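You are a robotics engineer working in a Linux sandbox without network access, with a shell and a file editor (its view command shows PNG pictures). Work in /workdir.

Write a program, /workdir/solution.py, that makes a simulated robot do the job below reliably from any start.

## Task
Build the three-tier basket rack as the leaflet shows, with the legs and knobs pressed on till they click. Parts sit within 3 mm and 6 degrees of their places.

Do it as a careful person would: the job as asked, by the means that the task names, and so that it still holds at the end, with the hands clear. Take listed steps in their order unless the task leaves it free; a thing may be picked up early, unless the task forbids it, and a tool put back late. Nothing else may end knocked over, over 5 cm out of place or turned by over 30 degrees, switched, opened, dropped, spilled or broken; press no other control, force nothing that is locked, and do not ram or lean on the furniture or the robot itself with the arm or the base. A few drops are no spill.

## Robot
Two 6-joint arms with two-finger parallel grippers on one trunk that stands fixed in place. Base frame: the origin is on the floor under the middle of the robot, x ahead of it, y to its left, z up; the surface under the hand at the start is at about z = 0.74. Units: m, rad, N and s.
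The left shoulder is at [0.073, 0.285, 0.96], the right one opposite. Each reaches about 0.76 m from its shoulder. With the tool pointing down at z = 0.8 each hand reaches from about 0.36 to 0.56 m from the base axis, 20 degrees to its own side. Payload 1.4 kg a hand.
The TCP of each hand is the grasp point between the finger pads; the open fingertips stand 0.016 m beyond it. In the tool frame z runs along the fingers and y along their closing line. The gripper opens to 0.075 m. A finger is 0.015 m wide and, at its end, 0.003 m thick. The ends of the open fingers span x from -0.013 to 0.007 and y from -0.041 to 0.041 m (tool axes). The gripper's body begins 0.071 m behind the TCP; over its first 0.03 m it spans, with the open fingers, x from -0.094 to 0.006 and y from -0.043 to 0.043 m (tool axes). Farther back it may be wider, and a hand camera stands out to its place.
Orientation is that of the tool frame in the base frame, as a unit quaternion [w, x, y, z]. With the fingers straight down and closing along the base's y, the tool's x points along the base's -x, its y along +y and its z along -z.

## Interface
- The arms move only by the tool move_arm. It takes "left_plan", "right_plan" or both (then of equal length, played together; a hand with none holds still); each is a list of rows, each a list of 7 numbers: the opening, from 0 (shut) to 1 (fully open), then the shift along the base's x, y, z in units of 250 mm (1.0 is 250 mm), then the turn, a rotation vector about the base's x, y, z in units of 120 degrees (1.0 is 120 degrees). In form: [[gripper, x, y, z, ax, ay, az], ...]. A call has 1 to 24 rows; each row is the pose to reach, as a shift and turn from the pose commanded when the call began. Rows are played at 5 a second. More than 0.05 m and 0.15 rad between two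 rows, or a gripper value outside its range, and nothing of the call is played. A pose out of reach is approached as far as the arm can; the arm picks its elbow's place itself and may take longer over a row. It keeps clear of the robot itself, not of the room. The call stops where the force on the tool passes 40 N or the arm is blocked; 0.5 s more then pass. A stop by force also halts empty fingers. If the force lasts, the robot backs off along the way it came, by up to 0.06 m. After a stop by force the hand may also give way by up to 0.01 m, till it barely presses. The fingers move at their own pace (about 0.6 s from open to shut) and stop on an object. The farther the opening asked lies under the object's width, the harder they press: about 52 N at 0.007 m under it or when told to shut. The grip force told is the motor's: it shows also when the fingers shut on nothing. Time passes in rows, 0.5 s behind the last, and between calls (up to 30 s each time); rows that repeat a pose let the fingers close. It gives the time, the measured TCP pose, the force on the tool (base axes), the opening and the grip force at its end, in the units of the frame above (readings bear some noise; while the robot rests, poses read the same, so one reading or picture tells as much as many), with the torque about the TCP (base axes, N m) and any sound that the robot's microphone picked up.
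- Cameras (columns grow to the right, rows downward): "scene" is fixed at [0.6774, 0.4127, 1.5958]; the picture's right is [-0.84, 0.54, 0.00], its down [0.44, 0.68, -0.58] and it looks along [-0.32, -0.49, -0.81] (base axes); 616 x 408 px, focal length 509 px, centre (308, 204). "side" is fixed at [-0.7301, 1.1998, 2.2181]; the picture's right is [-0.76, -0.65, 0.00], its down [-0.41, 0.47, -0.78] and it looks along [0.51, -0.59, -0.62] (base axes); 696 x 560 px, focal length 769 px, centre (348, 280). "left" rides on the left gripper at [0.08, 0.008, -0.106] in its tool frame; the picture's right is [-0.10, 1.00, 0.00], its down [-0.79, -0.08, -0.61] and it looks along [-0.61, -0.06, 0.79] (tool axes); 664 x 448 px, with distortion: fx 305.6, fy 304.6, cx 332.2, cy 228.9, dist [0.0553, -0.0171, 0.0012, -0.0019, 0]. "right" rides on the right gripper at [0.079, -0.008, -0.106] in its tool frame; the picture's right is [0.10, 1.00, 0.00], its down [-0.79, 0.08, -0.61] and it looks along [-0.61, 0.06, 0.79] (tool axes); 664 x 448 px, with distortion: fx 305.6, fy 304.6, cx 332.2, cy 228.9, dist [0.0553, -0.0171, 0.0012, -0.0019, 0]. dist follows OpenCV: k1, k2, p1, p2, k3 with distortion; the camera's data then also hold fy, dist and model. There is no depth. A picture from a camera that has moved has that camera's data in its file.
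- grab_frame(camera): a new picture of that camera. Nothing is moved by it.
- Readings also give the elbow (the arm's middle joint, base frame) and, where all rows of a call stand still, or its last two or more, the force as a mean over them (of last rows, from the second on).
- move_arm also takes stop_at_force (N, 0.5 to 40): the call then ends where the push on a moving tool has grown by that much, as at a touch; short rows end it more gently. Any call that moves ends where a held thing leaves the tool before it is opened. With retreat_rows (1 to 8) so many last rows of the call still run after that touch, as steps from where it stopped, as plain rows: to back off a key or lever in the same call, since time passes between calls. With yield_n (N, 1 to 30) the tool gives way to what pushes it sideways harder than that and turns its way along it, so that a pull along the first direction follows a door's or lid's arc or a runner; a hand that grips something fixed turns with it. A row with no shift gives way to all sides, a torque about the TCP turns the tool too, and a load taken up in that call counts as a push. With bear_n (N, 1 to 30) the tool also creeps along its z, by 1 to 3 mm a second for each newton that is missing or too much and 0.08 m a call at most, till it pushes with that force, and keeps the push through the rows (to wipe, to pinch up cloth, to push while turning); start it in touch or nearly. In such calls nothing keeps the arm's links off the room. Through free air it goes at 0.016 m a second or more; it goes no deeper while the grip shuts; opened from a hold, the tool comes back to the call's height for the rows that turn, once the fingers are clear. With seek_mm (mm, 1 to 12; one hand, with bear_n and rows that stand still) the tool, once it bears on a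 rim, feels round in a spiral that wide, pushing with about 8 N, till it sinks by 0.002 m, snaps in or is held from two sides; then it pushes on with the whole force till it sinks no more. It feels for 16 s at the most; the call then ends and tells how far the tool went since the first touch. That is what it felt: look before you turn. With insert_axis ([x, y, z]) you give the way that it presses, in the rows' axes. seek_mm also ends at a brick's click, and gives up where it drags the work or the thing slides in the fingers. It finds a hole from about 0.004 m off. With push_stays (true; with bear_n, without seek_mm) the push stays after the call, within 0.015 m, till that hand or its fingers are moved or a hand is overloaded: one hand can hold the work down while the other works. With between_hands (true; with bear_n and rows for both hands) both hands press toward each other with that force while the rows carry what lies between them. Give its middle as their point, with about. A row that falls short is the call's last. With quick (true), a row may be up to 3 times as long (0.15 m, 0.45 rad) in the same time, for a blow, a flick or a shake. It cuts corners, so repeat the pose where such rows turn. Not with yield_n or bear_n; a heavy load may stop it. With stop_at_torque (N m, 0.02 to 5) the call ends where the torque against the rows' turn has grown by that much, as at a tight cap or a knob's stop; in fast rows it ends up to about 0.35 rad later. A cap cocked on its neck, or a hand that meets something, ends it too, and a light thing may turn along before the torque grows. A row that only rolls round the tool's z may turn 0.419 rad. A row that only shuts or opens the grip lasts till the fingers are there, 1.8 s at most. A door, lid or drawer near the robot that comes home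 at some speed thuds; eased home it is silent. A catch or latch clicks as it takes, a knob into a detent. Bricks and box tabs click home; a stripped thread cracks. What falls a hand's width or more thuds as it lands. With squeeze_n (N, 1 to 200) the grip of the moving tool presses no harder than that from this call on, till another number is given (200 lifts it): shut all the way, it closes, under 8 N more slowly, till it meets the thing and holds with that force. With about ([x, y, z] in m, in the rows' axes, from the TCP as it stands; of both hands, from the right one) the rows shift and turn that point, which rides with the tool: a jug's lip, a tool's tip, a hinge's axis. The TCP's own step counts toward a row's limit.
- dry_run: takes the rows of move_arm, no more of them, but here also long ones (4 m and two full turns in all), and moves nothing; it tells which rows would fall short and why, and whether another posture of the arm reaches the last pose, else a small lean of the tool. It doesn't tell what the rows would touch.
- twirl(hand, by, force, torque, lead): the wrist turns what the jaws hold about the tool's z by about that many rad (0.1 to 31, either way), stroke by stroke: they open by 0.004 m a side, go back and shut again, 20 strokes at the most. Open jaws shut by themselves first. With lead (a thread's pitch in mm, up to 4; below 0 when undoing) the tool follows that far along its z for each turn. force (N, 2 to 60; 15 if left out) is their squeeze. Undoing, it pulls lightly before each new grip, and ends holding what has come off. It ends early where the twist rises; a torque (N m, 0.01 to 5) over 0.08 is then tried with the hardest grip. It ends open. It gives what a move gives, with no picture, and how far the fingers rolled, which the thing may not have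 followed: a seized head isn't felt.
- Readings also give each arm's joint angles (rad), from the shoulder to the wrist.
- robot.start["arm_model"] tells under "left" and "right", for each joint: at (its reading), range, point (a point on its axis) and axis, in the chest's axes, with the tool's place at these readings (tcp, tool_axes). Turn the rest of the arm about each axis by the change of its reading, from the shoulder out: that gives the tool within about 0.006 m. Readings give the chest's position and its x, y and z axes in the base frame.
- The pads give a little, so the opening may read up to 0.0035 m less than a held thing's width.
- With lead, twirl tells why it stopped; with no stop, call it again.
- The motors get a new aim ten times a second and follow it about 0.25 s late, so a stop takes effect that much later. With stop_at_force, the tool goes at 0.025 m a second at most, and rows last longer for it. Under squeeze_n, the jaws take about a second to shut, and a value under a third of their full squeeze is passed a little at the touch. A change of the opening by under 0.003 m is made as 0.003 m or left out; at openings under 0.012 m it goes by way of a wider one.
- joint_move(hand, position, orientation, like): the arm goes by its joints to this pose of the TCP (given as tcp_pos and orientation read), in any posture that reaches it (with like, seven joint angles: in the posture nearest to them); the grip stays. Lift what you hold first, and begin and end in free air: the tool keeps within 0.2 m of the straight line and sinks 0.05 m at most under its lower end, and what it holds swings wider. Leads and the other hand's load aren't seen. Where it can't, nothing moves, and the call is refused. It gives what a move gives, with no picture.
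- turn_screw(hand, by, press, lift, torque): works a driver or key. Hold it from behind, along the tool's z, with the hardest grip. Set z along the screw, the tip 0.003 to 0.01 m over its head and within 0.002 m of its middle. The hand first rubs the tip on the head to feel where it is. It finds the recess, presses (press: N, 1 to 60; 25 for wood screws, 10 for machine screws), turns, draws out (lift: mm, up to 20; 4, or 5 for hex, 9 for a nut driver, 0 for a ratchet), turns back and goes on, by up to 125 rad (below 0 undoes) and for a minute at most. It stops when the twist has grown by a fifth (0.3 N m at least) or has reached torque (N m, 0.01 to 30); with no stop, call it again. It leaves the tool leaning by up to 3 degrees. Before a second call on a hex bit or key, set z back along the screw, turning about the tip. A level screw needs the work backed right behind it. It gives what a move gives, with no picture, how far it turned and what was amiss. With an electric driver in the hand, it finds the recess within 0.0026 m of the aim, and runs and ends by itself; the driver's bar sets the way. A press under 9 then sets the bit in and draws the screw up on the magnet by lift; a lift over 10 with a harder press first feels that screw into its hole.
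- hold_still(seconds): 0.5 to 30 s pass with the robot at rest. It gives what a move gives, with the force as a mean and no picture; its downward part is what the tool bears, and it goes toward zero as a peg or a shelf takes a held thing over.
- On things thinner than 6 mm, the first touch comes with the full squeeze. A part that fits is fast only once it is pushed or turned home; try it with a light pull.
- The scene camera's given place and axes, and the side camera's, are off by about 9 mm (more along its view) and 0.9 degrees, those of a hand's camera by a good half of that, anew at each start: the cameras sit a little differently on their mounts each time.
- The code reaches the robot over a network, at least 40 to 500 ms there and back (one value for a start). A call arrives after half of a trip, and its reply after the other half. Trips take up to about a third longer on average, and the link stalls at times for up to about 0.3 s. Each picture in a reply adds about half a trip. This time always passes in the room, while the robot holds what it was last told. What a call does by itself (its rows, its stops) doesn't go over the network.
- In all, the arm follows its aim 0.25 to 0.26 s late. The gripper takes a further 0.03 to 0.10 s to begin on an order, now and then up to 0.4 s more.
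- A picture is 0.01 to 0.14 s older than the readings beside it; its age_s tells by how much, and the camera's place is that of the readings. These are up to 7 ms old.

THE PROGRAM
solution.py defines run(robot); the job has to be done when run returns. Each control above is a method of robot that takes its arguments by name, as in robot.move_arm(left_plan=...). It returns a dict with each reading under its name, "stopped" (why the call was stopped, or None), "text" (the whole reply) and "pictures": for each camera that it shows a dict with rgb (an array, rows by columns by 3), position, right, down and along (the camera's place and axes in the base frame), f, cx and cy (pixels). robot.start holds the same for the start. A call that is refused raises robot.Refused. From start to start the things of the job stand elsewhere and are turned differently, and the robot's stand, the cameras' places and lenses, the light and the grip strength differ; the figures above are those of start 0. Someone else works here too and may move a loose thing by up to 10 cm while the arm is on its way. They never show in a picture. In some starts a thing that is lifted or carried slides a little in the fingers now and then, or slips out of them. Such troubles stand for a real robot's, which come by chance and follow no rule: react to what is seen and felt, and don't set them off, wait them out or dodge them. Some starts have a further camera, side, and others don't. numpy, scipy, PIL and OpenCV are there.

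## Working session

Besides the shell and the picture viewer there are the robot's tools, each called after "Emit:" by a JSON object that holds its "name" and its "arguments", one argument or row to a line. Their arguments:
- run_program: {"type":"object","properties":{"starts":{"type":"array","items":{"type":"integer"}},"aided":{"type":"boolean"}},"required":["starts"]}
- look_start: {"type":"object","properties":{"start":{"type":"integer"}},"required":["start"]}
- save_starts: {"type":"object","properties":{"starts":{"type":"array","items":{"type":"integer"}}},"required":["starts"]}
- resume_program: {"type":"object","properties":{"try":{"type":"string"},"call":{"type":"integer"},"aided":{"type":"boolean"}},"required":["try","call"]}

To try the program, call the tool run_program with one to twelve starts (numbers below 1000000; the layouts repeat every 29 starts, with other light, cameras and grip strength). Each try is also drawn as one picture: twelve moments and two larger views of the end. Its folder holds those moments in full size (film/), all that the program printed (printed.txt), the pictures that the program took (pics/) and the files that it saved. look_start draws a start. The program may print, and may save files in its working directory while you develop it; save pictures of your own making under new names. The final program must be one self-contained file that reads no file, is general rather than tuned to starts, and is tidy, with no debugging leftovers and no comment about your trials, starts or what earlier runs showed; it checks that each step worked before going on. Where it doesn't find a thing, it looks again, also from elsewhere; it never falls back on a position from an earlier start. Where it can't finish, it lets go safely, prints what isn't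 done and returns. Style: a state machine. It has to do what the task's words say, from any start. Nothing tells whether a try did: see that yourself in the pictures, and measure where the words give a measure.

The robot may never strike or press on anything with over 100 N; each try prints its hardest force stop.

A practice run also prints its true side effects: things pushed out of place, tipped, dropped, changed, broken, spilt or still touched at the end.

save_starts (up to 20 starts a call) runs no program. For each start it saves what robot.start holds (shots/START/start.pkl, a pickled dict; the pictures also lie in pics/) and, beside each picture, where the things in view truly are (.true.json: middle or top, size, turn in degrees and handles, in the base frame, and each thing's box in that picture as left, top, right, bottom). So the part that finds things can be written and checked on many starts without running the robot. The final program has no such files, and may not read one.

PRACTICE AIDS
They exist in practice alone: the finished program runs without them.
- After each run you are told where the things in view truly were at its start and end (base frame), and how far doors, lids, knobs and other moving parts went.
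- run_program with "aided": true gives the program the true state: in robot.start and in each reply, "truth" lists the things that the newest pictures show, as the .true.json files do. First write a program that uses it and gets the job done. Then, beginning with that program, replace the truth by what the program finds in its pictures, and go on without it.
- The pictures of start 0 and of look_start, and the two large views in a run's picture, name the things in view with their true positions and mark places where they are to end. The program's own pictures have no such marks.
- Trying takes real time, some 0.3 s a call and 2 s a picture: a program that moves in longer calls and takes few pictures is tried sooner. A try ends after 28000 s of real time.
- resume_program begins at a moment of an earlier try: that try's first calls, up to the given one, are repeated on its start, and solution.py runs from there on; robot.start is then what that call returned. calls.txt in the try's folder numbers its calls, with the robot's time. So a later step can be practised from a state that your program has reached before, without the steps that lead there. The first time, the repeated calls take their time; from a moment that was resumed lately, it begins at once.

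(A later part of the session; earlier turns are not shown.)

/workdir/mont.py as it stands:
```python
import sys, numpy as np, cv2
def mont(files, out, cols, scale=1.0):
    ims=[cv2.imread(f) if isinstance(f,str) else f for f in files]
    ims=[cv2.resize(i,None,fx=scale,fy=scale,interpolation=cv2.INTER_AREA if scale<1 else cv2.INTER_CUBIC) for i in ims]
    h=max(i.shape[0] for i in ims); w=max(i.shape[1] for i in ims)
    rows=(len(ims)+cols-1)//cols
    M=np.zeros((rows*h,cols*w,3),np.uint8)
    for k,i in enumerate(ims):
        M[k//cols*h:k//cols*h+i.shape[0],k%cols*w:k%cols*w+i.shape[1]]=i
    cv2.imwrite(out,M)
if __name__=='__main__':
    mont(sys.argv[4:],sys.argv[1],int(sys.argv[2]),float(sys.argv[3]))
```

View /workdir/tmp/a.png

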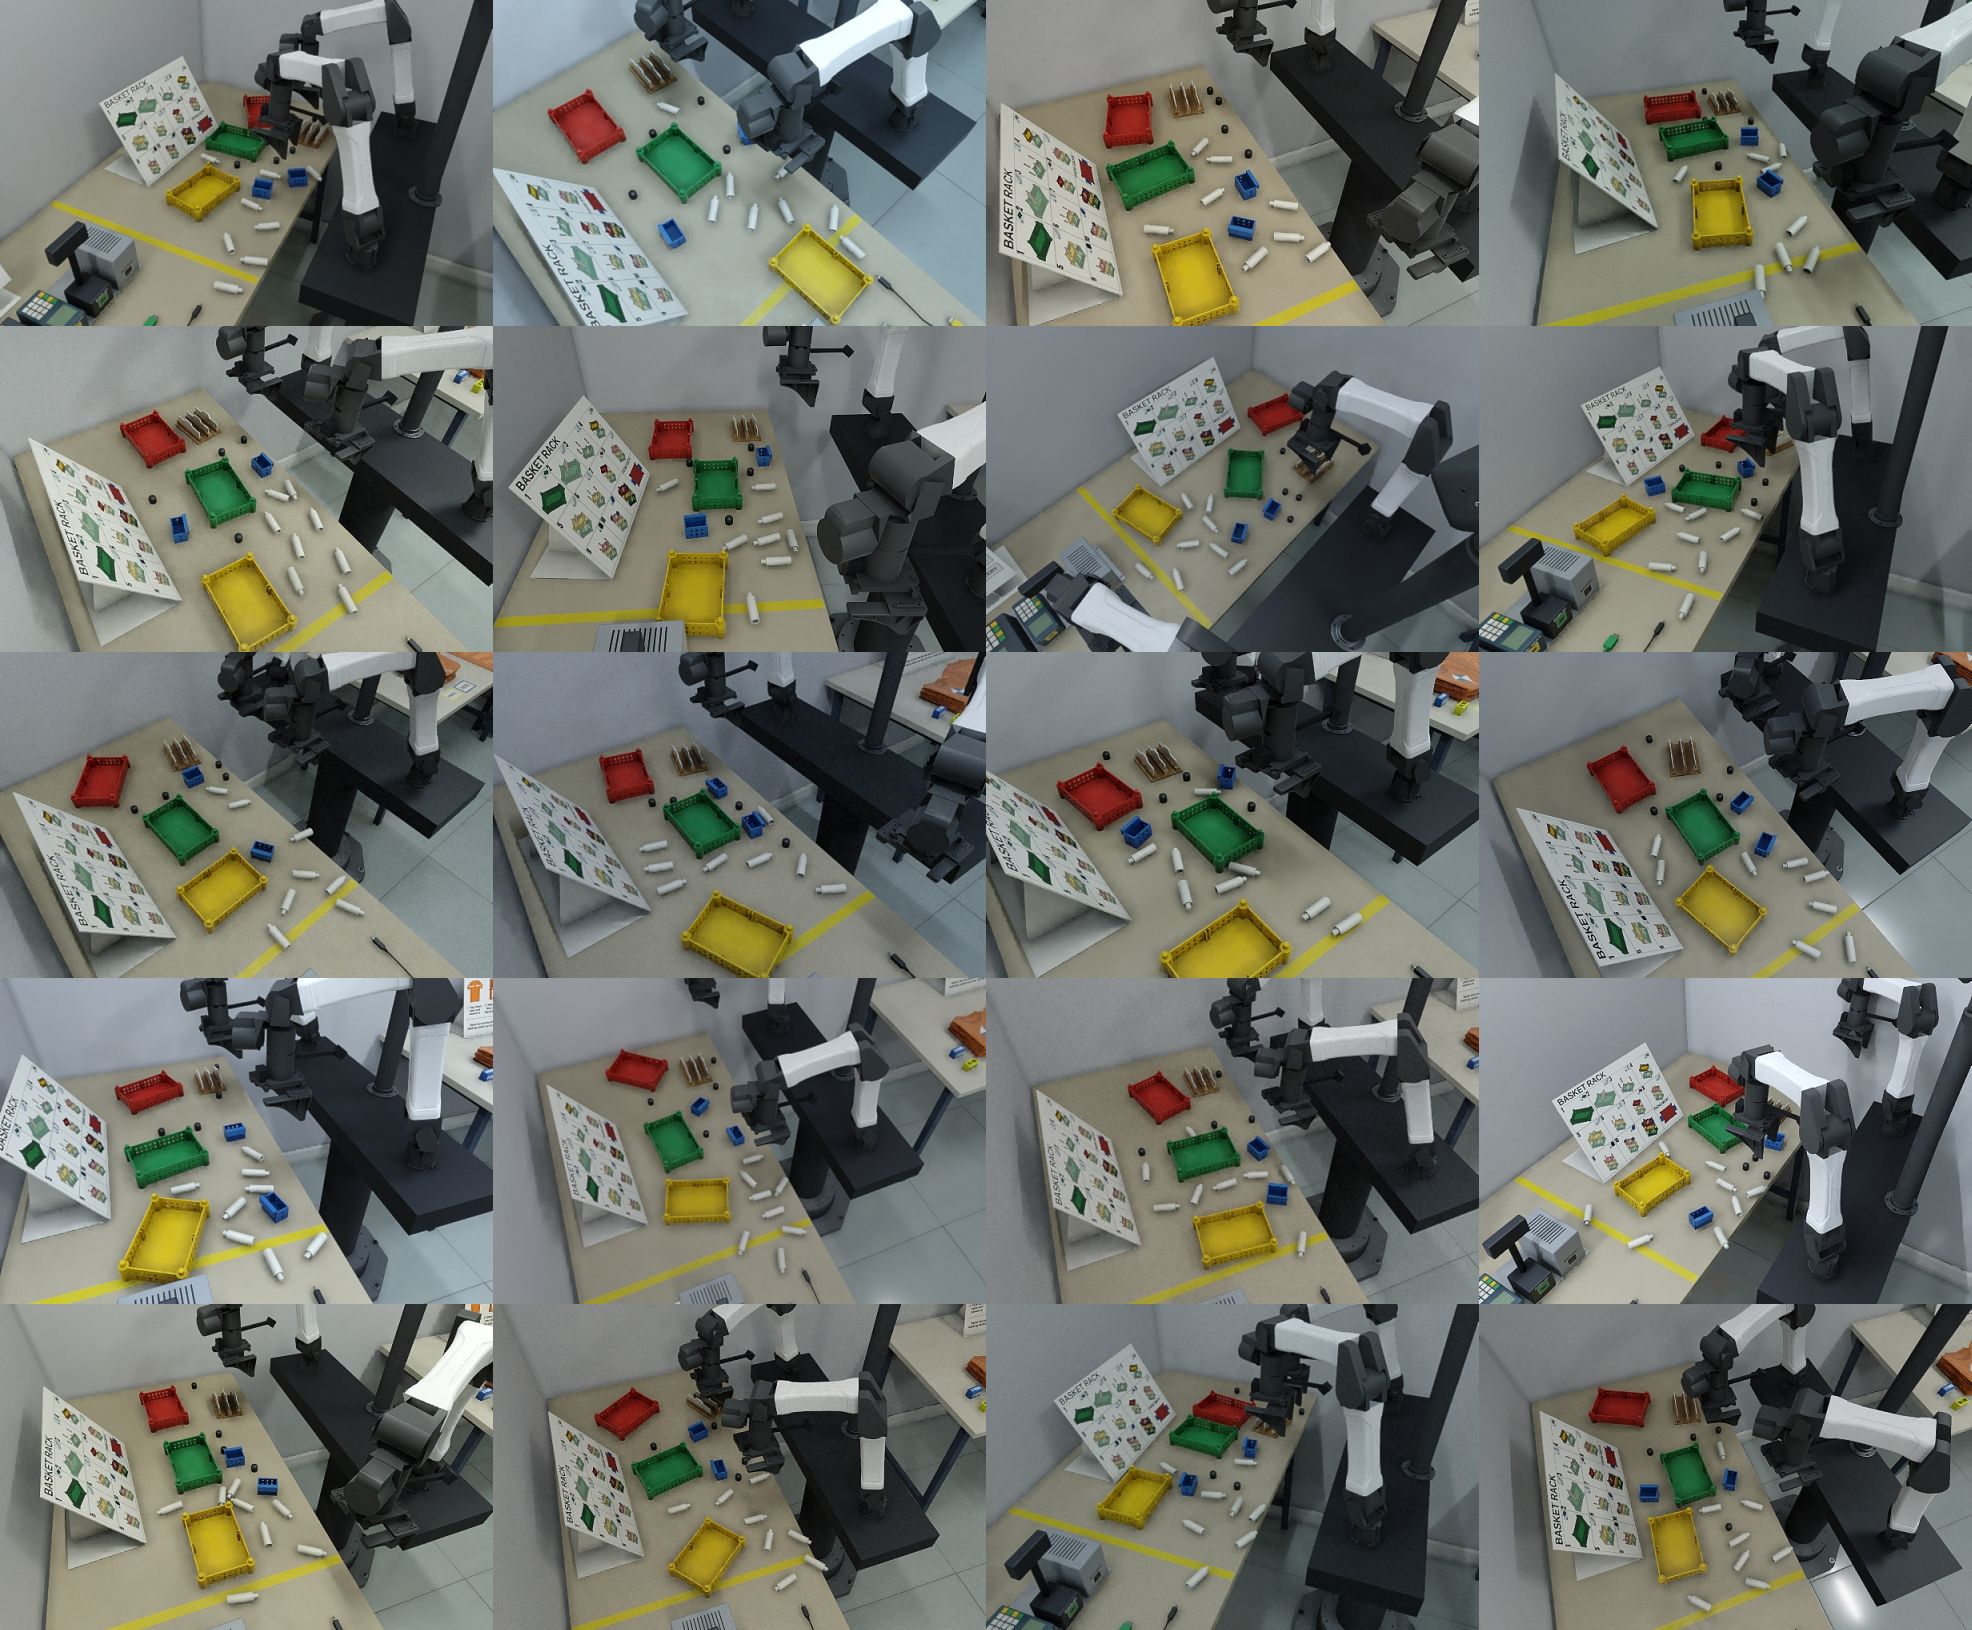

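```bash
cd /workdir; cat > kin.py <<'E'
import numpy as np, pickle
from scipy.spatial.transform import Rotation as Rot
def rv(v): return Rot.from_rotvec(v).as_matrix()
def lg(R): return Rot.from_matrix(R).as_rotvec()
def q2R(q): return Rot.from_quat([q[1],q[2],q[3],q[0]]).as_matrix()
def R2q(R):
    q=Rot.from_matrix(R).as_quat(); return [q[3],q[0],q[1],q[2]]
IDX=[0,1,3,4,5,6]
class Kin:
    def __init__(s,start,hand):
        m=start['arm_model'][hand]; c=np.array(start['chest position'])
        s.q0=np.array(m['at'])[IDX]; s.lim=np.array(m['range'])[IDX]
        s.pt=np.array(m['point'])[IDX]+c; s.ax=np.array(m['axis'])[IDX]; s.ax/=np.linalg.norm(s.ax,axis=1)[:,None]
        s.p0=np.array(m['tcp'])+c; s.R0=Rot.from_matrix(np.array(m['tool_axes']).T).as_matrix()
    def fk(s,q,full=False):
        R=np.eye(3); t=np.zeros(3); P=[];A=[]
        for i in range(6):
            P.append(R@s.pt[i]+t); A.append(R@s.ax[i])
            r=rv(s.ax[i]*(q[i]-s.q0[i]))
            t=t+R@(s.pt[i]-r@s.pt[i]); R=R@r
        p=R@s.p0+t; R=R@s.R0
        if full: return p,R,np.array(P),np.array(A)
        return p,R
    def ik(s,p,R,q,it=60):
        q=np.array(q,float)
        for k in range(it):
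            pp,RR,P,A=s.fk(q,True)
            e=np.r_[p-pp,0.2*lg(R@RR.T)]
            if np.linalg.norm(e)<1e-5: break
            J=np.vstack([np.cross(A,pp-P).T,0.2*A.T])
            d=np.linalg.solve(J.T@J+1e-4*np.eye(6),J.T@e)
            d*=min(1,0.4/np.abs(d).max())
            q=np.clip(q+d,s.lim[:,0],s.lim[:,1])
        return q,np.linalg.norm(e)
E
python3 - <<'E'
from kin import *
np.set_printoptions(precision=4,suppress=True,linewidth=160)
for st in (0,5,9):
  s=pickle.load(open(f'shots/{st}/start.pkl','rb'))
  for h in ('left','right'):
    k=Kin(s,h)
    p,R,P,A=k.fk(np.array([0,0,np.pi/2,0,np.pi/2,0]),True)
    print(h,p);print(R); print(np.c_[P,A])
    pic=s['pictures'][h]; Rt=q2R(s[h+'_orientation']); 
    print('cam',Rt.T@(pic['position']-s[h+'_tcp_pos']),Rt.T@pic['right'],Rt.T@pic['down'],Rt.T@pic['along'])
E
python3 mont.py tmp/a.png 3 1 shots/{1,2,3}/pics/000_left.png shots/{1,2,3}/pics/000_right.png
```

```text
left [0.5652 0.2999 1.2402]
[[ 0.0001  0.0001  1.    ]
 [ 0.      1.     -0.0001]
 [-1.      0.      0.0001]]
[[ 0.0599  0.3     0.9191  0.      0.     -1.    ]
 [ 0.0798  0.3     0.96    0.      1.      0.    ]
 [ 0.0799  0.3     1.224   0.      1.     -0.    ]
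 [ 0.3248  0.3     1.2841  0.      1.     -0.    ]
 [ 0.3988  0.3     1.3237 -0.     -0.      1.    ]
 [ 0.4342  0.2999  1.2841 -1.      0.0001 -0.0001]]
cam [ 0.0806  0.0076 -0.1052] [-0.0973  0.9952 -0.0005] [-0.7871 -0.0773 -0.612 ] [-0.6091 -0.0592  0.7909]
right [ 0.5652 -0.3     1.2401]
[[ 0.0001  0.0001  1.    ]
 [-0.0001  1.     -0.0001]
 [-1.     -0.0001  0.0001]]
[[ 0.0599 -0.3     0.9191  0.      0.      1.    ]
 [ 0.0799 -0.3     0.96    0.      1.      0.    ]
 [ 0.0799 -0.3     1.224   0.      1.      0.    ]
 [ 0.3248 -0.3     1.2841  0.      1.     -0.    ]
 [ 0.3989 -0.3     1.3236  0.0001 -0.     -1.    ]
 [ 0.4341 -0.3001  1.2841  1.     -0.0001  0.0001]]
cam [ 0.0797 -0.0082 -0.1062] [ 0.0986  0.9952 -0.0009] [-0.7872  0.0773 -0.6119] [-0.6089  0.0611  0.7909]
left [0.5654 0.3002 1.2398]
[[-0.0001 -0.      1.    ]
 [-0.0001  1.      0.    ]
 [-1.     -0.0001 -0.0001]]
[[ 0.0601  0.3001  0.919   0.      0.     -1.    ]
 [ 0.0801  0.3     0.9599 -0.0001  1.      0.    ]
 [ 0.0801  0.3     1.224  -0.0001  1.     -0.    ]
 [ 0.3251  0.3001  1.2839 -0.0001  1.      0.    ]
 [ 0.3991  0.3001  1.3234  0.0001  0.      1.    ]
 [ 0.4344  0.3002  1.2839 -1.     -0.      0.0001]]
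cam [ 0.0785  0.007  -0.1051] [-0.0971  0.9953  0.    ] [-0.7867 -0.0768 -0.6126] [-0.6096 -0.0595  0.7904]
right [ 0.5654 -0.2999  1.24  ]
[[ 0.     -0.0001  1.    ]
 [-0.      1.      0.0001]
 [-1.     -0.      0.    ]]
[[ 0.0601 -0.2999  0.919   0.      0.      1.    ]
 [ 0.0801 -0.2998  0.9599  0.      1.      0.    ]
 [ 0.0801 -0.2998  1.2239  0.      1.     -0.    ]
 [ 0.3251 -0.2999  1.2839  0.      1.     -0.    ]
 [ 0.3991 -0.2999  1.3234  0.     -0.     -1.    ]
 [ 0.4344 -0.2999  1.2839  1.      0.0001  0.    ]]
cam [ 0.079  -0.0083 -0.1059] [ 0.0982  0.9952 -0.0018] [-0.7871  0.0765 -0.6122] [-0.6091  0.0617  0.7906]
left [0.5652 0.3    1.2398]
[[-0.0001 -0.      1.    ]
 [ 0.0001  1.      0.    ]
 [-1.      0.0001 -0.0001]]
[[ 0.06    0.3     0.9189  0.      0.     -1.    ]
 [ 0.08    0.3     0.9598  0.      1.      0.    ]
 [ 0.08    0.3     1.2238  0.      1.     -0.    ]
 [ 0.325   0.3     1.2838  0.      1.     -0.    ]
 [ 0.399   0.2999  1.3233  0.0001 -0.      1.    ]
 [ 0.4343  0.3     1.2838 -1.     -0.      0.0001]]
cam [ 0.0797  0.0069 -0.1053] [-0.0969  0.9953 -0.0005] [-0.7866 -0.0769 -0.6126] [-0.6099 -0.059   0.7903]
right [ 0.5653 -0.3     1.2397]
[[ 0.      0.0001  1.    ]
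 [ 0.      1.     -0.0001]
 [-1.      0.      0.    ]]
[[ 0.06   -0.3     0.9189  0.      0.      1.    ]
 [ 0.08   -0.2999  0.9598  0.0001  1.      0.    ]
 [ 0.08   -0.3     1.2238  0.0001  1.     -0.    ]
 [ 0.3251 -0.3     1.2838  0.0001  1.      0.    ]
 [ 0.3991 -0.3     1.3232  0.0001 -0.     -1.    ]
 [ 0.4343 -0.3     1.2837  1.     -0.0001  0.    ]]
cam [ 0.0799 -0.0082 -0.1061] [0.0997 0.995  0.0001] [-0.7864  0.0788 -0.6126] [-0.6096  0.0609  0.7903]
```

View /workdir/tmp/a.png

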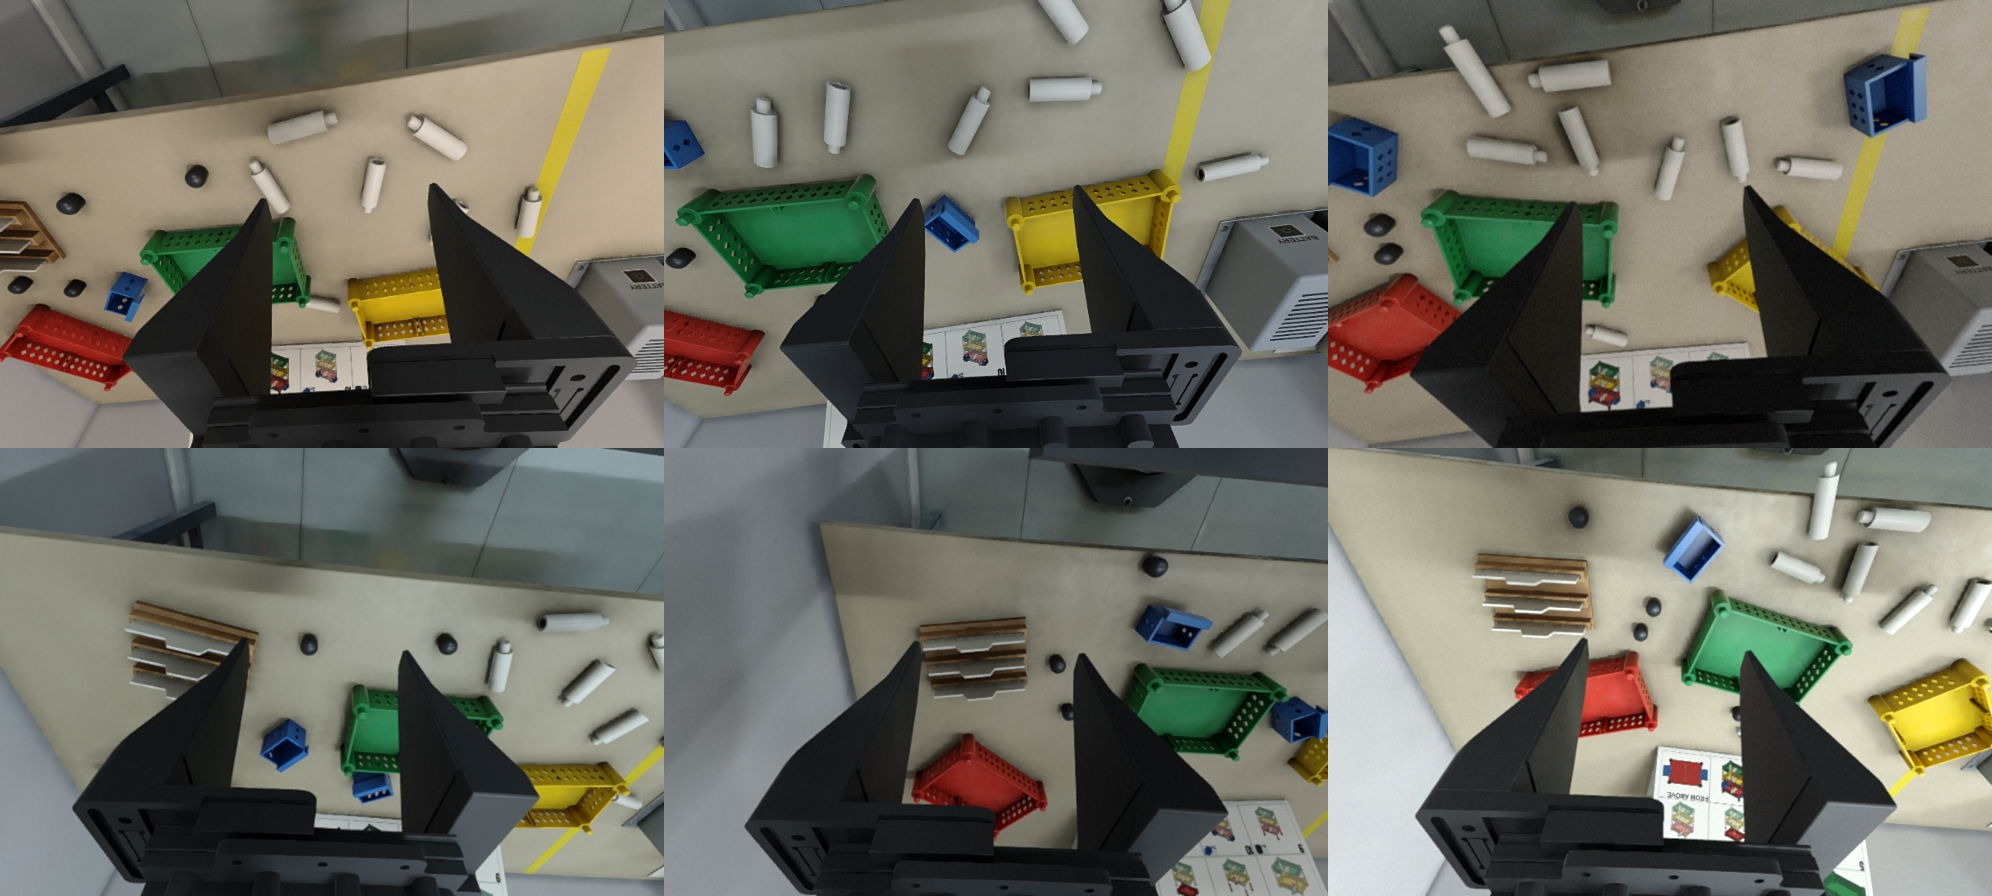

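```bash
cd /workdir; cat > base.py <<'E'
import time, json
from PIL import Image
np.set_printoptions(precision=4,suppress=True,linewidth=170)
def tool(az,tilt,roll=0.0):
    """tool pointing down, tilted forward by tilt toward azimuth az, rolled about its z (deg)"""
    az,tilt,roll=np.radians([az,tilt,roll])
    return rv([0,0,az])@rv([0,-tilt,0])@np.diag([-1.,1,-1])@rv([0,0,roll])
class B:
    def __init__(s,robot):
        s.r=robot; s.last=robot.start; s.g={'left':1.0,'right':1.0}; s.n=0
        s.k={h:Kin(robot.start,h) for h in ('left','right')}
        s.log=[]
    def pose(s,h): return np.array(s.last[h+'_tcp_pos']),q2R(s.last[h+'_orientation'])
    def q(s,h): return np.array(s.last[h+'_joint angles'])[IDX]
    def go(s,h,p,R,g=None,hold=1,step=0.04,astep=0.12,**kw):
        if g is not None: s.g[h]=g
        p0,R0=s.pose(h); d=np.array(p)-p0; w=lg(R@R0.T)
        n=max(1,int(np.ceil(max(np.linalg.norm(d)/step,np.linalg.norm(w)/astep))))
        parts=int(np.ceil(n/(24-hold))); m=int(np.ceil(n/parts))
        for k in range(parts):
            rows=[[s.g[h],*(d/parts*min(1,(i+1)/m)/0.25),*(w/parts*min(1,(i+1)/m)/np.radians(120))] for i in range(m+hold)]
            t=time.time()
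            s.last=s.r.move_arm(**{h+'_plan':[[float(x) for x in r] for r in rows]},**kw)
        p1,R1=s.pose(h)
        print(h,'go',np.array(p),'err',(p1-p)*1000,np.degrees(lg(R1@R.T)),'stop',s.last['stopped'],'F',s.last[h+'_force'],'q',s.q(h),'t',s.last['time'],round(time.time()-t,2),list(s.last.get('pictures',{})))
        return s.last
    def pic(s,c,name=None):
        t=time.time()
        r=s.r.grab_frame(camera=c); p=r['pictures'][c]
        s.log.append(dict(cam=c,name=name,pic=p,read={k:v for k,v in s.last.items() if k!='pictures'},truth=r.get('truth')))
        if name: Image.fromarray(p['rgb']).save(name+'.png')
        return r
E
cat > e1.py <<'E'
def run(robot):
    b=B(robot)
    print([m for m in dir(robot) if not m.startswith('__')])
    r=b.go('right',[0.45,-0.25,0.98],tool(10,30))
    print(r['text']); print(r.keys())
    t=time.time(); r=b.pic('right','a0'); print(time.time()-t); print(r['text']); print(r.keys())
    print(robot.dry_run(right_plan=[[1,2,0,0,0,0,0]]))
    b.go('left',[0.3,0.3,0.99],tool(0,0))
    for i,(p,az,t) in enumerate([([0.62,-0.2,1.0],10,45),([0.68,-0.2,1.0],10,55),([0.66,-0.1,1.0],15,55),([0.68,-0.25,0.92],5,45),([0.68,-0.15,0.92],10,45),([0.66,-0.05,0.92],20,45)]):
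        b.go('right',p,tool(az,t)); b.pic('right','leaf%d'%i)
    b.go('right',[0.5,-0.2,0.95],tool(10,20))
    for i,(p,az,t) in enumerate([([0.55,-0.167,0.9],10,10),([0.55,-0.167,0.83],10,15),([0.47,-0.167,0.83],10,0),([0.47,-0.2,0.83],30,30),([0.37,-0.158,0.82],0,0),([0.33,-0.378,0.82],0,0),([0.33,-0.378,0.82],-40,0),([0.37,-0.535,0.84],-40,0),([0.37,-0.535,0.84],10,0),([0.4,-0.27,0.79],0,0)]):
        b.go('right',np.r_[p[:2],max(p[2],0.86)],tool(az,t))
        b.go('right',p,tool(az,t)); b.pic('right','part%d'%i)
    b.go('right',[0.3,-0.3,0.96],tool(0,0))
    b.go('left',[0.33,0.17,0.8],tool(0,0)); b.pic('left','leg0')
    b.go('left',[0.33,0.17,0.9],tool(0,0),g=0.5); b.pic('left','leg1')
    b.go('left',[0.33,0.17,0.9],tool(0,0),g=0.0,hold=4); b.pic('left','leg2')
    pickle.dump(b.log,open('log.pkl','wb'))
E
cat kin.py base.py e1.py > solution.py
```

```text
(no output)
```

Emit:
{"name": "run_program", "arguments": {
  "starts": [0],
  "aided": true
}}

```text
start 0: the program ran to its end; ended at 75 s after 54 calls; force stops 0; side effects: none; picture: runs/003_start0/film.png
truly, at the start (base frame, m): rack basket middle [0.55, -0.167, 0.767], turned 7.0 degrees; basket divider middle [0.323, -0.541, 0.771], turned -81.0 degrees; rack basket middle [0.544, 0.158, 0.767], turned 138.0 degrees; basket divider middle [0.359, -0.535, 0.771], turned -81.0 degrees; rack basket middle [0.544, -0.395, 0.767], turned -102.0 degrees; basket divider middle [0.394, -0.529, 0.771], turned -81.0 degrees; cutlery cup middle [0.329, -0.378, 0.762], turned -55.0 degrees; cutlery cup middle [0.369, -0.158, 0.762], turned 148.0 degrees; rack leg middle [0.445, -0.022, 0.75], turned -89.0 degrees; rack leg middle [0.261, -0.298, 0.75], turned -14.0 degrees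; rack leg middle [0.378, 0.271, 0.75], turned 55.0 degrees; rack leg middle [0.35, -0.067, 0.75], turned 8.0 degrees; rack leg middle [0.304, 0.129, 0.75], turned 77.0 degrees; rack leg middle [0.314, 0.219, 0.75], turned 88.0 degrees; rack leg middle [0.376, -0.005, 0.75], turned -12.0 degrees; rack leg middle [0.273, -0.105, 0.75], turned 82.0 degrees
truly, at the end (base frame, m): rack basket middle [0.55, -0.167, 0.767], turned 7.0 degrees; basket divider middle [0.323, -0.541, 0.771], turned -81.0 degrees; rack basket middle [0.544, 0.158, 0.767], turned 138.0 degrees; basket divider middle [0.359, -0.535, 0.771], turned -81.0 degrees; rack basket middle [0.544, -0.395, 0.767], turned -102.0 degrees; basket divider middle [0.394, -0.529, 0.771], turned -81.0 degrees; cutlery cup middle [0.329, -0.378, 0.762], turned -55.0 degrees; cutlery cup middle [0.369, -0.158, 0.762], turned 148.0 degrees; rack leg middle [0.445, -0.022, 0.75], turned -89.0 degrees; rack leg middle [0.261, -0.298, 0.75], turned -14.0 degrees; rack leg middle [0.378, 0.271, 0.75], turned 55.0 degrees; rack leg middle [0.35, -0.067, 0.75], turned 8.0 degrees; rack leg middle [0.304, 0.129, 0.75], turned 77.0 degrees; rack leg middle [0.314, 0.219, 0.75], turned 88.0 degrees; rack leg middle [0.376, -0.005, 0.75], turned -12.0 degrees; rack leg middle [0.273, -0.105, 0.75], turned 82.0 degrees
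37  0.49  1.717 0.93  1.559 0.367] t 40.4 2.12 []
right go [ 0.37  -0.158  0.82 ] err [2.7 3.1 4.5] [ 0.3438  0.3438 -0.2292] stop None F [-0.1, -0.5, 2.3] q [0.382 0.571 1.724 0.848 1.564 0.386] t 41.7 1.02 []
right go [ 0.33  -0.378  0.86 ] err [ -0.7   2.3 -12.9] [ 0.      0.6875 -0.3438] stop None F [0.8, 0.8, -1.9] q [-0.237  0.328  1.993  0.834  1.573 -0.23 ] t 44.7 1.95 []
right go [ 0.33  -0.378  0.82 ] err [1.1 0.  9.3] [-0.3438 -1.2605  0.2292] stop None F [1.4, -1.0, 0.8] q [-0.241  0.342  2.049  0.728  1.573 -0.244] t 46.0 0.98 []
right go [ 0.33  -0.378  0.86 ] err [-4.2 -2.2 -8.3] [0.5096 1.4001 0.8465] stop None F [-0.5, 0.9, -1.8] q [-0.346  0.319  1.986  0.862  1.571  0.339] t 49.1 1.96 []
right go [ 0.33  -0.378  0.82 ] err [ 3.7 -2.6  9.4] [-0.5094 -1.3996 -0.6025] stop None F [0.3, -1.0, 2.2] q [-0.342  0.342  2.047  0.726  1.571  0.367] t 50.4 1.39 []
right go [ 0.37  -0.535  0.86 ] err [-1.9  3.6 -2.3] [-0.2154  0.0784 -0.2403] stop None F [-5.0, 4.8, 0.0] q [-0.649  0.679  1.401  1.059  1.574  0.052] t 53.1 1.73 []
right go [ 0.37  -0.535  0.84 ] err [0.  1.7 2.6] [ 0.2351  0.6461 -0.2403] stop None F [-2.5, 2.0, 1.4] q [-0.649  0.719  1.398  1.035  1.574  0.052] t 54.5 1.0 []
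right go [ 0.37  -0.535  0.86 ] err [-0.6 -4.4 -9.7] [ 0.5011  0.8494 -0.3585] stop None F [3.4, -2.7, -0.5] q [-0.581  0.679  1.436  1.044  1.573 -0.749] t 58.0 2.2 []
right go [ 0.37  -0.535  0.84 ] err [-1.7  0.9  0.5] [0.2925 0.6008 0.2125] stop None F [3.6, -2.7, -0.3] q [-0.571  0.67   1.491  0.991  1.573 -0.749] t 59.3 1.05 []
right go [ 0.4  -0.27  0.86] err [4.2 1.1 3.8] [-0.2292 -1.1459  0.8021] stop None F [-2.4, -0.7, 0.3] q [0.084 0.504 1.655 0.963 1.578 0.072] t 62.5 2.06 []
right go [ 0.4  -0.27  0.79] err [ 0.9 -0.7  5.9] [-0.3438 -0.4584  0.2292] stop None F [-0.7, 0.3, 1.0] q [0.079 0.62  1.773 0.742 1.576 0.075] t 64.0 1.4 []
right go [ 0.3  -0.3   0.96] err [ -1.7   1.  -10.2] [-0.3438  1.375  -0.3438] stop None F [0.3, 0.2, -1.6] q [0.005 0.068 1.878 1.218 1.576 0.014] t 66.8 1.84 []
left go [0.33 0.17 0.8 ] err [2.  2.  4.1] [-0.3438 -0.3438  0.    ] stop None F [4.5, -0.1, 0.2] q [0.384 0.461 1.997 0.675 1.569 0.382] t 69.2 2.33 []
left go [0.33 0.17 0.9 ] err [-0.6  0.1 -8.5] [-0.1146  0.4584 -0.2292] stop None F [-3.2, 1.7, -2.9] q [0.391 0.314 1.817 1.018 1.567 0.387] t 71.7 1.45 []
left go [0.33 0.17 0.9 ] err [ 0.8 -1.4  0.3] [-0.1146  0.      0.2292] stop None F [1.0, 0.5, -1.7] q [0.394 0.304 1.794 1.044 1.569 0.398] t 74.4 1.6 []
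```

```bash
cd /workdir; ls runs/003_start0 runs/003_start0/*/ | head -120; cut -c1-400 runs/003_start0/printed.txt | head -80; head -20 runs/003_start0/calls.txt | cut -c1-200
```

```text
runs/003_start0:
a0.png
calls.txt
film
film.png
leaf0.png
leaf1.png
leaf2.png
leaf3.png
leaf4.png
leaf5.png
leg0.png
leg1.png
leg2.png
log.pkl
part0.png
part1.png
part2.png
part3.png
part4.png
part5.png
part6.png
part7.png
part8.png
part9.png
pics
printed.txt
solution.py

runs/003_start0/film/:
00_0s.png
01_6s.png
02_12s.png
03_23s.png
04_29s.png
05_36s.png
06_42s.png
07_49s.png
08_55s.png
09_67s.png
10_72s.png
11_75s.png

runs/003_start0/pics/:
000_left.json
000_left.png
000_right.json
000_right.png
000_scene.json
000_scene.png
000_side.json
000_side.png
002_right.json
002_right.png
007_right.json
007_right.png
009_right.json
009_right.png
012_right.json
012_right.png
014_right.json
014_right.png
017_right.json
017_right.png
019_right.json
019_right.png
024_right.json
024_right.png
028_right.json
028_right.png
031_right.json
031_right.png
035_right.json
035_right.png
039_right.json
039_right.png
042_right.json
042_right.png
046_right.json
046_right.png
050_right.json
050_right.png
053_right.json
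053_right.png
057_right.json
057_right.png
061_left.json
061_left.png
063_left.json
063_left.png
066_left.json
066_left.png
['Refused', '_answer', '_n', 'start']
right go [ 0.45 -0.25  0.98] err [-3.9  0.9 -0.1] [-0.168   0.6856 -0.2889] stop None F [-3.8, -0.6, -1.0] q [ 0.127  0.147  1.707  0.778  1.552 -0.038] t 2.0 1.67 []
time: 2.0
left_tcp_pos: [0.2759, -0.0069, 0.991]
left_orientation: [0.01, 0.002, 1.0, -0.005]
left_force: [0.8, -0.1, 0.1]
left_wrist_torque: [-0.03, 0.01, 0.0]
left_grip_width: 0.075
left_finger_force: 0.1
left_joint angles: [0.873, 0.51, 0.0, 1.134, 1.477, 1.58, 0.867]
left_elbow: [0.156, 0.1859, 1.19]
right_tcp_pos: [0.4461, -0.2491, 0.9799]
right_orientation: [0.252, -0.082, 0.964, 0.021]
right_force: [-3.8, -0.6, -1.0]
right_wrist_torque: [-0.01, 0.03, -0.05]
right_grip_width: 0.075
right_finger_force: 0.0
right_joint angles: [0.127, 0.147, 0.0, 1.707, 0.778, 1.552, -0.038]
right_elbow: [0.118, -0.293, 1.2209]
right joints allow a turn about the tool's z of: [2.094, -2.094]
chest position: [-0.0001, -0.0, 0.96]
chest axes: [[1.0, 0.0, 0.0], [0.0, 1.0, 0.0], [0.0, 0.0, 1.0]]
dict_keys(['stopped', 'text', 'time', 'left_tcp_pos', 'left_orientation', 'left_force', 'left_wrist_torque', 'left_grip_width', 'left_finger_force', 'left_joint angles', 'left_elbow', 'right_tcp_pos', 'right_orientation', 'right_force', 'right_wrist_torque', 'right_grip_width', 'right_finger_force', 'right_joint angles', 'right_elbow', "right joints allow a turn about the tool's z of", 'chest posi
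1.986630916595459
taken
dict_keys(['stopped', 'text', 'taken', 'truth', 'pictures'])
{'stopped': None, 'text': "right hand would fall short: row 1 (row 1: the arm can't take that pose from this posture; short by 0.34 m and 0.0 rad; no clear posture reaches the last pose from here)", 'right hand would fall short': "row 1 (row 1: the arm can't take that pose from this posture; short by 0.34 m and 0.0 rad; no clear posture reaches the last pose from here)", 'truth': [{'name': 'rack b
left go [0.3  0.3  0.99] err [-1.6  0.2 -2.6] [0.6875 0.6875 0.2292] stop None F [2.4, 0.0, 1.4] q [0.007 0.049 1.749 1.356 1.583 0.009] t 5.8 2.12 []
right go [ 0.62 -0.2   1.  ] err [ 1.3 -3.3  3.6] [ 0.1934 -0.745   0.4917] stop None F [0.2, -1.2, 1.6] q [ 0.169  0.641  1.047  0.654  1.562 -0.01 ] t 7.9 2.04 []
right go [ 0.68 -0.2   1.  ] err [-3.1  3.8 -0.7] [-0.0767  0.7306  0.218 ] stop None F [-8.5, -1.7, -2.0] q [ 0.164  0.78   0.922  0.492  1.559 -0.009] t 10.0 1.33 []
right go [ 0.66 -0.1   1.  ] err [ 2.7 -3.6  1. ] [ 0.0617 -0.3959  0.1581] stop None F [-6.7, -2.8, -2.1] q [0.326 0.808 0.878 0.489 1.621 0.033] t 12.4 1.57 []
right go [ 0.68 -0.25  0.92] err [4.4 2.5 6. ] [-0.168  -1.2091 -0.8721] stop None F [-1.2, 0.4, 1.0] q [0.087 0.93  0.855 0.55  1.585 0.007] t 15.2 1.92 []
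right go [ 0.68 -0.15  0.92] err [-0.5 -0.7 -3. ] [0.166  0.2792 0.6342] stop None F [-13.2, -4.1, -3.0] q [0.243 1.045 0.661 0.654 1.609 0.044] t 17.7 1.49 []
right go [ 0.66 -0.05  0.92] err [-1.6 -0.4 -2.5] [ 0.0928  0.4207 -0.2474] stop None F [2.0, 0.5, 0.8] q [0.401 1.239 0.276 0.846 1.609 0.044] t 20.1 1.6 []
right go [ 0.5  -0.2   0.95] err [ -3.8   2.6 -19.2] [-1.1195  1.7713  0.0813] stop None F [-6.0, -0.1, -3.7] q [0.237 0.574 1.271 0.981 1.602 0.054] t 23.1 2.01 []
right go [ 0.55  -0.167  0.9  ] err [-2.8 -8.1 14.6] [ 0.3599 -1.9509 -0.3082] stop None F [0.1, -0.7, 0.2] q [0.25  1.145 0.302 1.487 1.588 0.079] t 24.5 1.54 []
right go [ 0.55  -0.167  0.9  ] err [-3.1 -6.  12.7] [ 0.2063 -1.8494  0.0239] stop None F [-3.8, -1.6, -0.4] q [0.255 1.129 0.34  1.464 1.59  0.079] t 25.6 0.82 []
right go [ 0.55  -0.167  0.86 ] err [3.5 0.3 1.7] [ 0.645  -1.4476  0.1353] stop None F [-3.5, -1.1, -1.6] q [0.262 0.941 0.913 1.    1.588 0.086] t 27.8 1.36 []
right go [ 0.55  -0.167  0.83 ] err [-4.7 -0.1  3.5] [-0.207   1.6023  0.1795] stop None F [-6.7, -2.2, -0.5] q [0.265 0.984 0.941 0.983 1.59  0.086] t 29.2 1.07 []
right go [ 0.47  -0.167  0.86 ] err [ 2.7  0.1 -8.9] [-0.551  -0.2783 -0.13  ] stop None F [10.7, 3.2, -0.2] q [0.304 0.899 1.042 1.199 1.581 0.129] t 31.4 1.35 []
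right go [ 0.47  -0.167  0.83 ] err [-3.2  0.5  3.7] [-0.03    0.3426 -0.13  ] stop None F [-3.1, -1.8, 0.0] q [0.304 0.899 1.115 1.134 1.569 0.129] t 32.7 0.94 []
right go [ 0.47 -0.2   0.86] err [ 0.8  3.  -2.9] [0.1713 0.6492 0.0964] stop None F [4.1, 1.7, -0.9] q [ 0.211  0.4    1.883  0.368  1.412 -0.272] t 35.8 2.03 []
right go [ 0.47 -0.2   0.83] err [ 2.9 -0.1 12.5] [ 0.4621 -1.6044 -0.0991] stop None F [0.1, 1.6, 2.0] q [ 0.202  0.407  1.953  0.251  1.41  -0.278] t 37.1 1.38 []
right go [ 0.37  -0.158  0.86 ] err [-2.8 -4.1 -5.3] [0.6875 0.1146 0.2292] stop None F [-3.5, -1.6, 0.0] q [0.37  0.49  1.717 0.93  1.559 0.367] t 40.4 2.12 []
right go [ 0.37  -0.158  0.82 ] err [2.7 3.1 4.5] [ 0.3438  0.3438 -0.2292] stop None F [-0.1, -0.5, 2.3] q [0.382 0.571 1.724 0.848 1.564 0.386] t 41.7 1.02 []
right go [ 0.33  -0.378  0.86 ] err [ -0.7   2.3 -12.9] [ 0.      0.6875 -0.3438] stop None F [0.8, 0.8, -1.9] q [-0.237  0.328  1.993  0.834  1.573 -0.23 ] t 44.7 1.95 []
right go [ 0.33  -0.378  0.82 ] err [1.1 0.  9.3] [-0.3438 -1.2605  0.2292] stop None F [1.4, -1.0, 0.8] q [-0.241  0.342  2.049  0.728  1.573 -0.244] t 46.0 0.98 []
right go [ 0.33  -0.378  0.86 ] err [-4.2 -2.2 -8.3] [0.5096 1.4001 0.8465] stop None F [-0.5, 0.9, -1.8] q [-0.346  0.319  1.986  0.862  1.571  0.339] t 49.1 1.96 []
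right go [ 0.33  -0.378  0.82 ] err [ 3.7 -2.6  9.4] [-0.5094 -1.3996 -0.6025] stop None F [0.3, -1.0, 2.2] q [-0.342  0.342  2.047  0.726  1.571  0.367] t 50.4 1.39 []
right go [ 0.37  -0.535  0.86 ] err [-1.9  3.6 -2.3] [-0.2154  0.0784 -0.2403] stop None F [-5.0, 4.8, 0.0] q [-0.649  0.679  1.401  1.059  1.574  0.052] t 53.1 1.73 []
right go [ 0.37  -0.535  0.84 ] err [0.  1.7 2.6] [ 0.2351  0.6461 -0.2403] stop None F [-2.5, 2.0, 1.4] q [-0.649  0.719  1.398  1.035  1.574  0.052] t 54.5 1.0 []
right go [ 0.37  -0.535  0.86 ] err [-0.6 -4.4 -9.7] [ 0.5011  0.8494 -0.3585] stop None F [3.4, -2.7, -0.5] q [-0.581  0.679  1.436  1.044  1.573 -0.749] t 58.0 2.2 []
right go [ 0.37  -0.535  0.84 ] err [-1.7  0.9  0.5] [0.2925 0.6008 0.2125] stop None F [3.6, -2.7, -0.3] q [-0.571  0.67   1.491  0.991  1.573 -0.749] t 59.3 1.05 []
right go [ 0.4  -0.27  0.86] err [4.2 1.1 3.8] [-0.2292 -1.1459  0.8021] stop None F [-2.4, -0.7, 0.3] q [0.084 0.504 1.655 0.963 1.578 0.072] t 62.5 2.06 []
right go [ 0.4  -0.27  0.79] err [ 0.9 -0.7  5.9] [-0.3438 -0.4584  0.2292] stop None F [-0.7, 0.3, 1.0] q [0.079 0.62  1.773 0.742 1.576 0.075] t 64.0 1.4 []
right go [ 0.3  -0.3   0.96] err [ -1.7   1.  -10.2] [-0.3438  1.375  -0.3438] stop None F [0.3, 0.2, -1.6] q [0.005 0.068 1.878 1.218 1.576 0.014] t 66.8 1.84 []
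left go [0.33 0.17 0.8 ] err [2.  2.  4.1] [-0.3438 -0.3438  0.    ] stop None F [4.5, -0.1, 0.2] q [0.384 0.461 1.997 0.675 1.569 0.382] t 69.2 2.33 []
left go [0.33 0.17 0.9 ] err [-0.6  0.1 -8.5] [-0.1146  0.4584 -0.2292] stop None F [-3.2, 1.7, -2.9] q [0.391 0.314 1.817 1.018 1.567 0.387] t 71.7 1.45 []
left go [0.33 0.17 0.9 ] err [ 0.8 -1.4  0.3] [-0.1146  0.      0.2292] stop None F [1.0, 0.5, -1.7] q [0.394 0.304 1.794 1.044 1.569 0.398] t 74.4 1.6 []
1 2.0 s move_arm
2 2.4 s grab_frame
3 3.1 s dry_run
4 5.8 s move_arm
5 7.9 s move_arm
6 8.3 s grab_frame
7 10.0 s move_arm
8 10.4 s grab_frame
9 12.4 s move_arm
10 12.8 s grab_frame
11 15.2 s move_arm
12 15.7 s grab_frame
13 17.7 s move_arm
14 18.1 s grab_frame
15 20.1 s move_arm
16 20.5 s grab_frame
17 23.1 s move_arm
18 24.5 s move_arm
19 25.6 s move_arm
20 26.0 s grab_frame
```

```bash
cd /workdir/runs/003_start0; python3 ../../mont.py ../../tmp/a.png 3 1 leaf[0-5].png; python3 ../../mont.py ../../tmp/b.png 3 1 part[0-9].png leg0.png leg2.png
```

```text
(no output)
```

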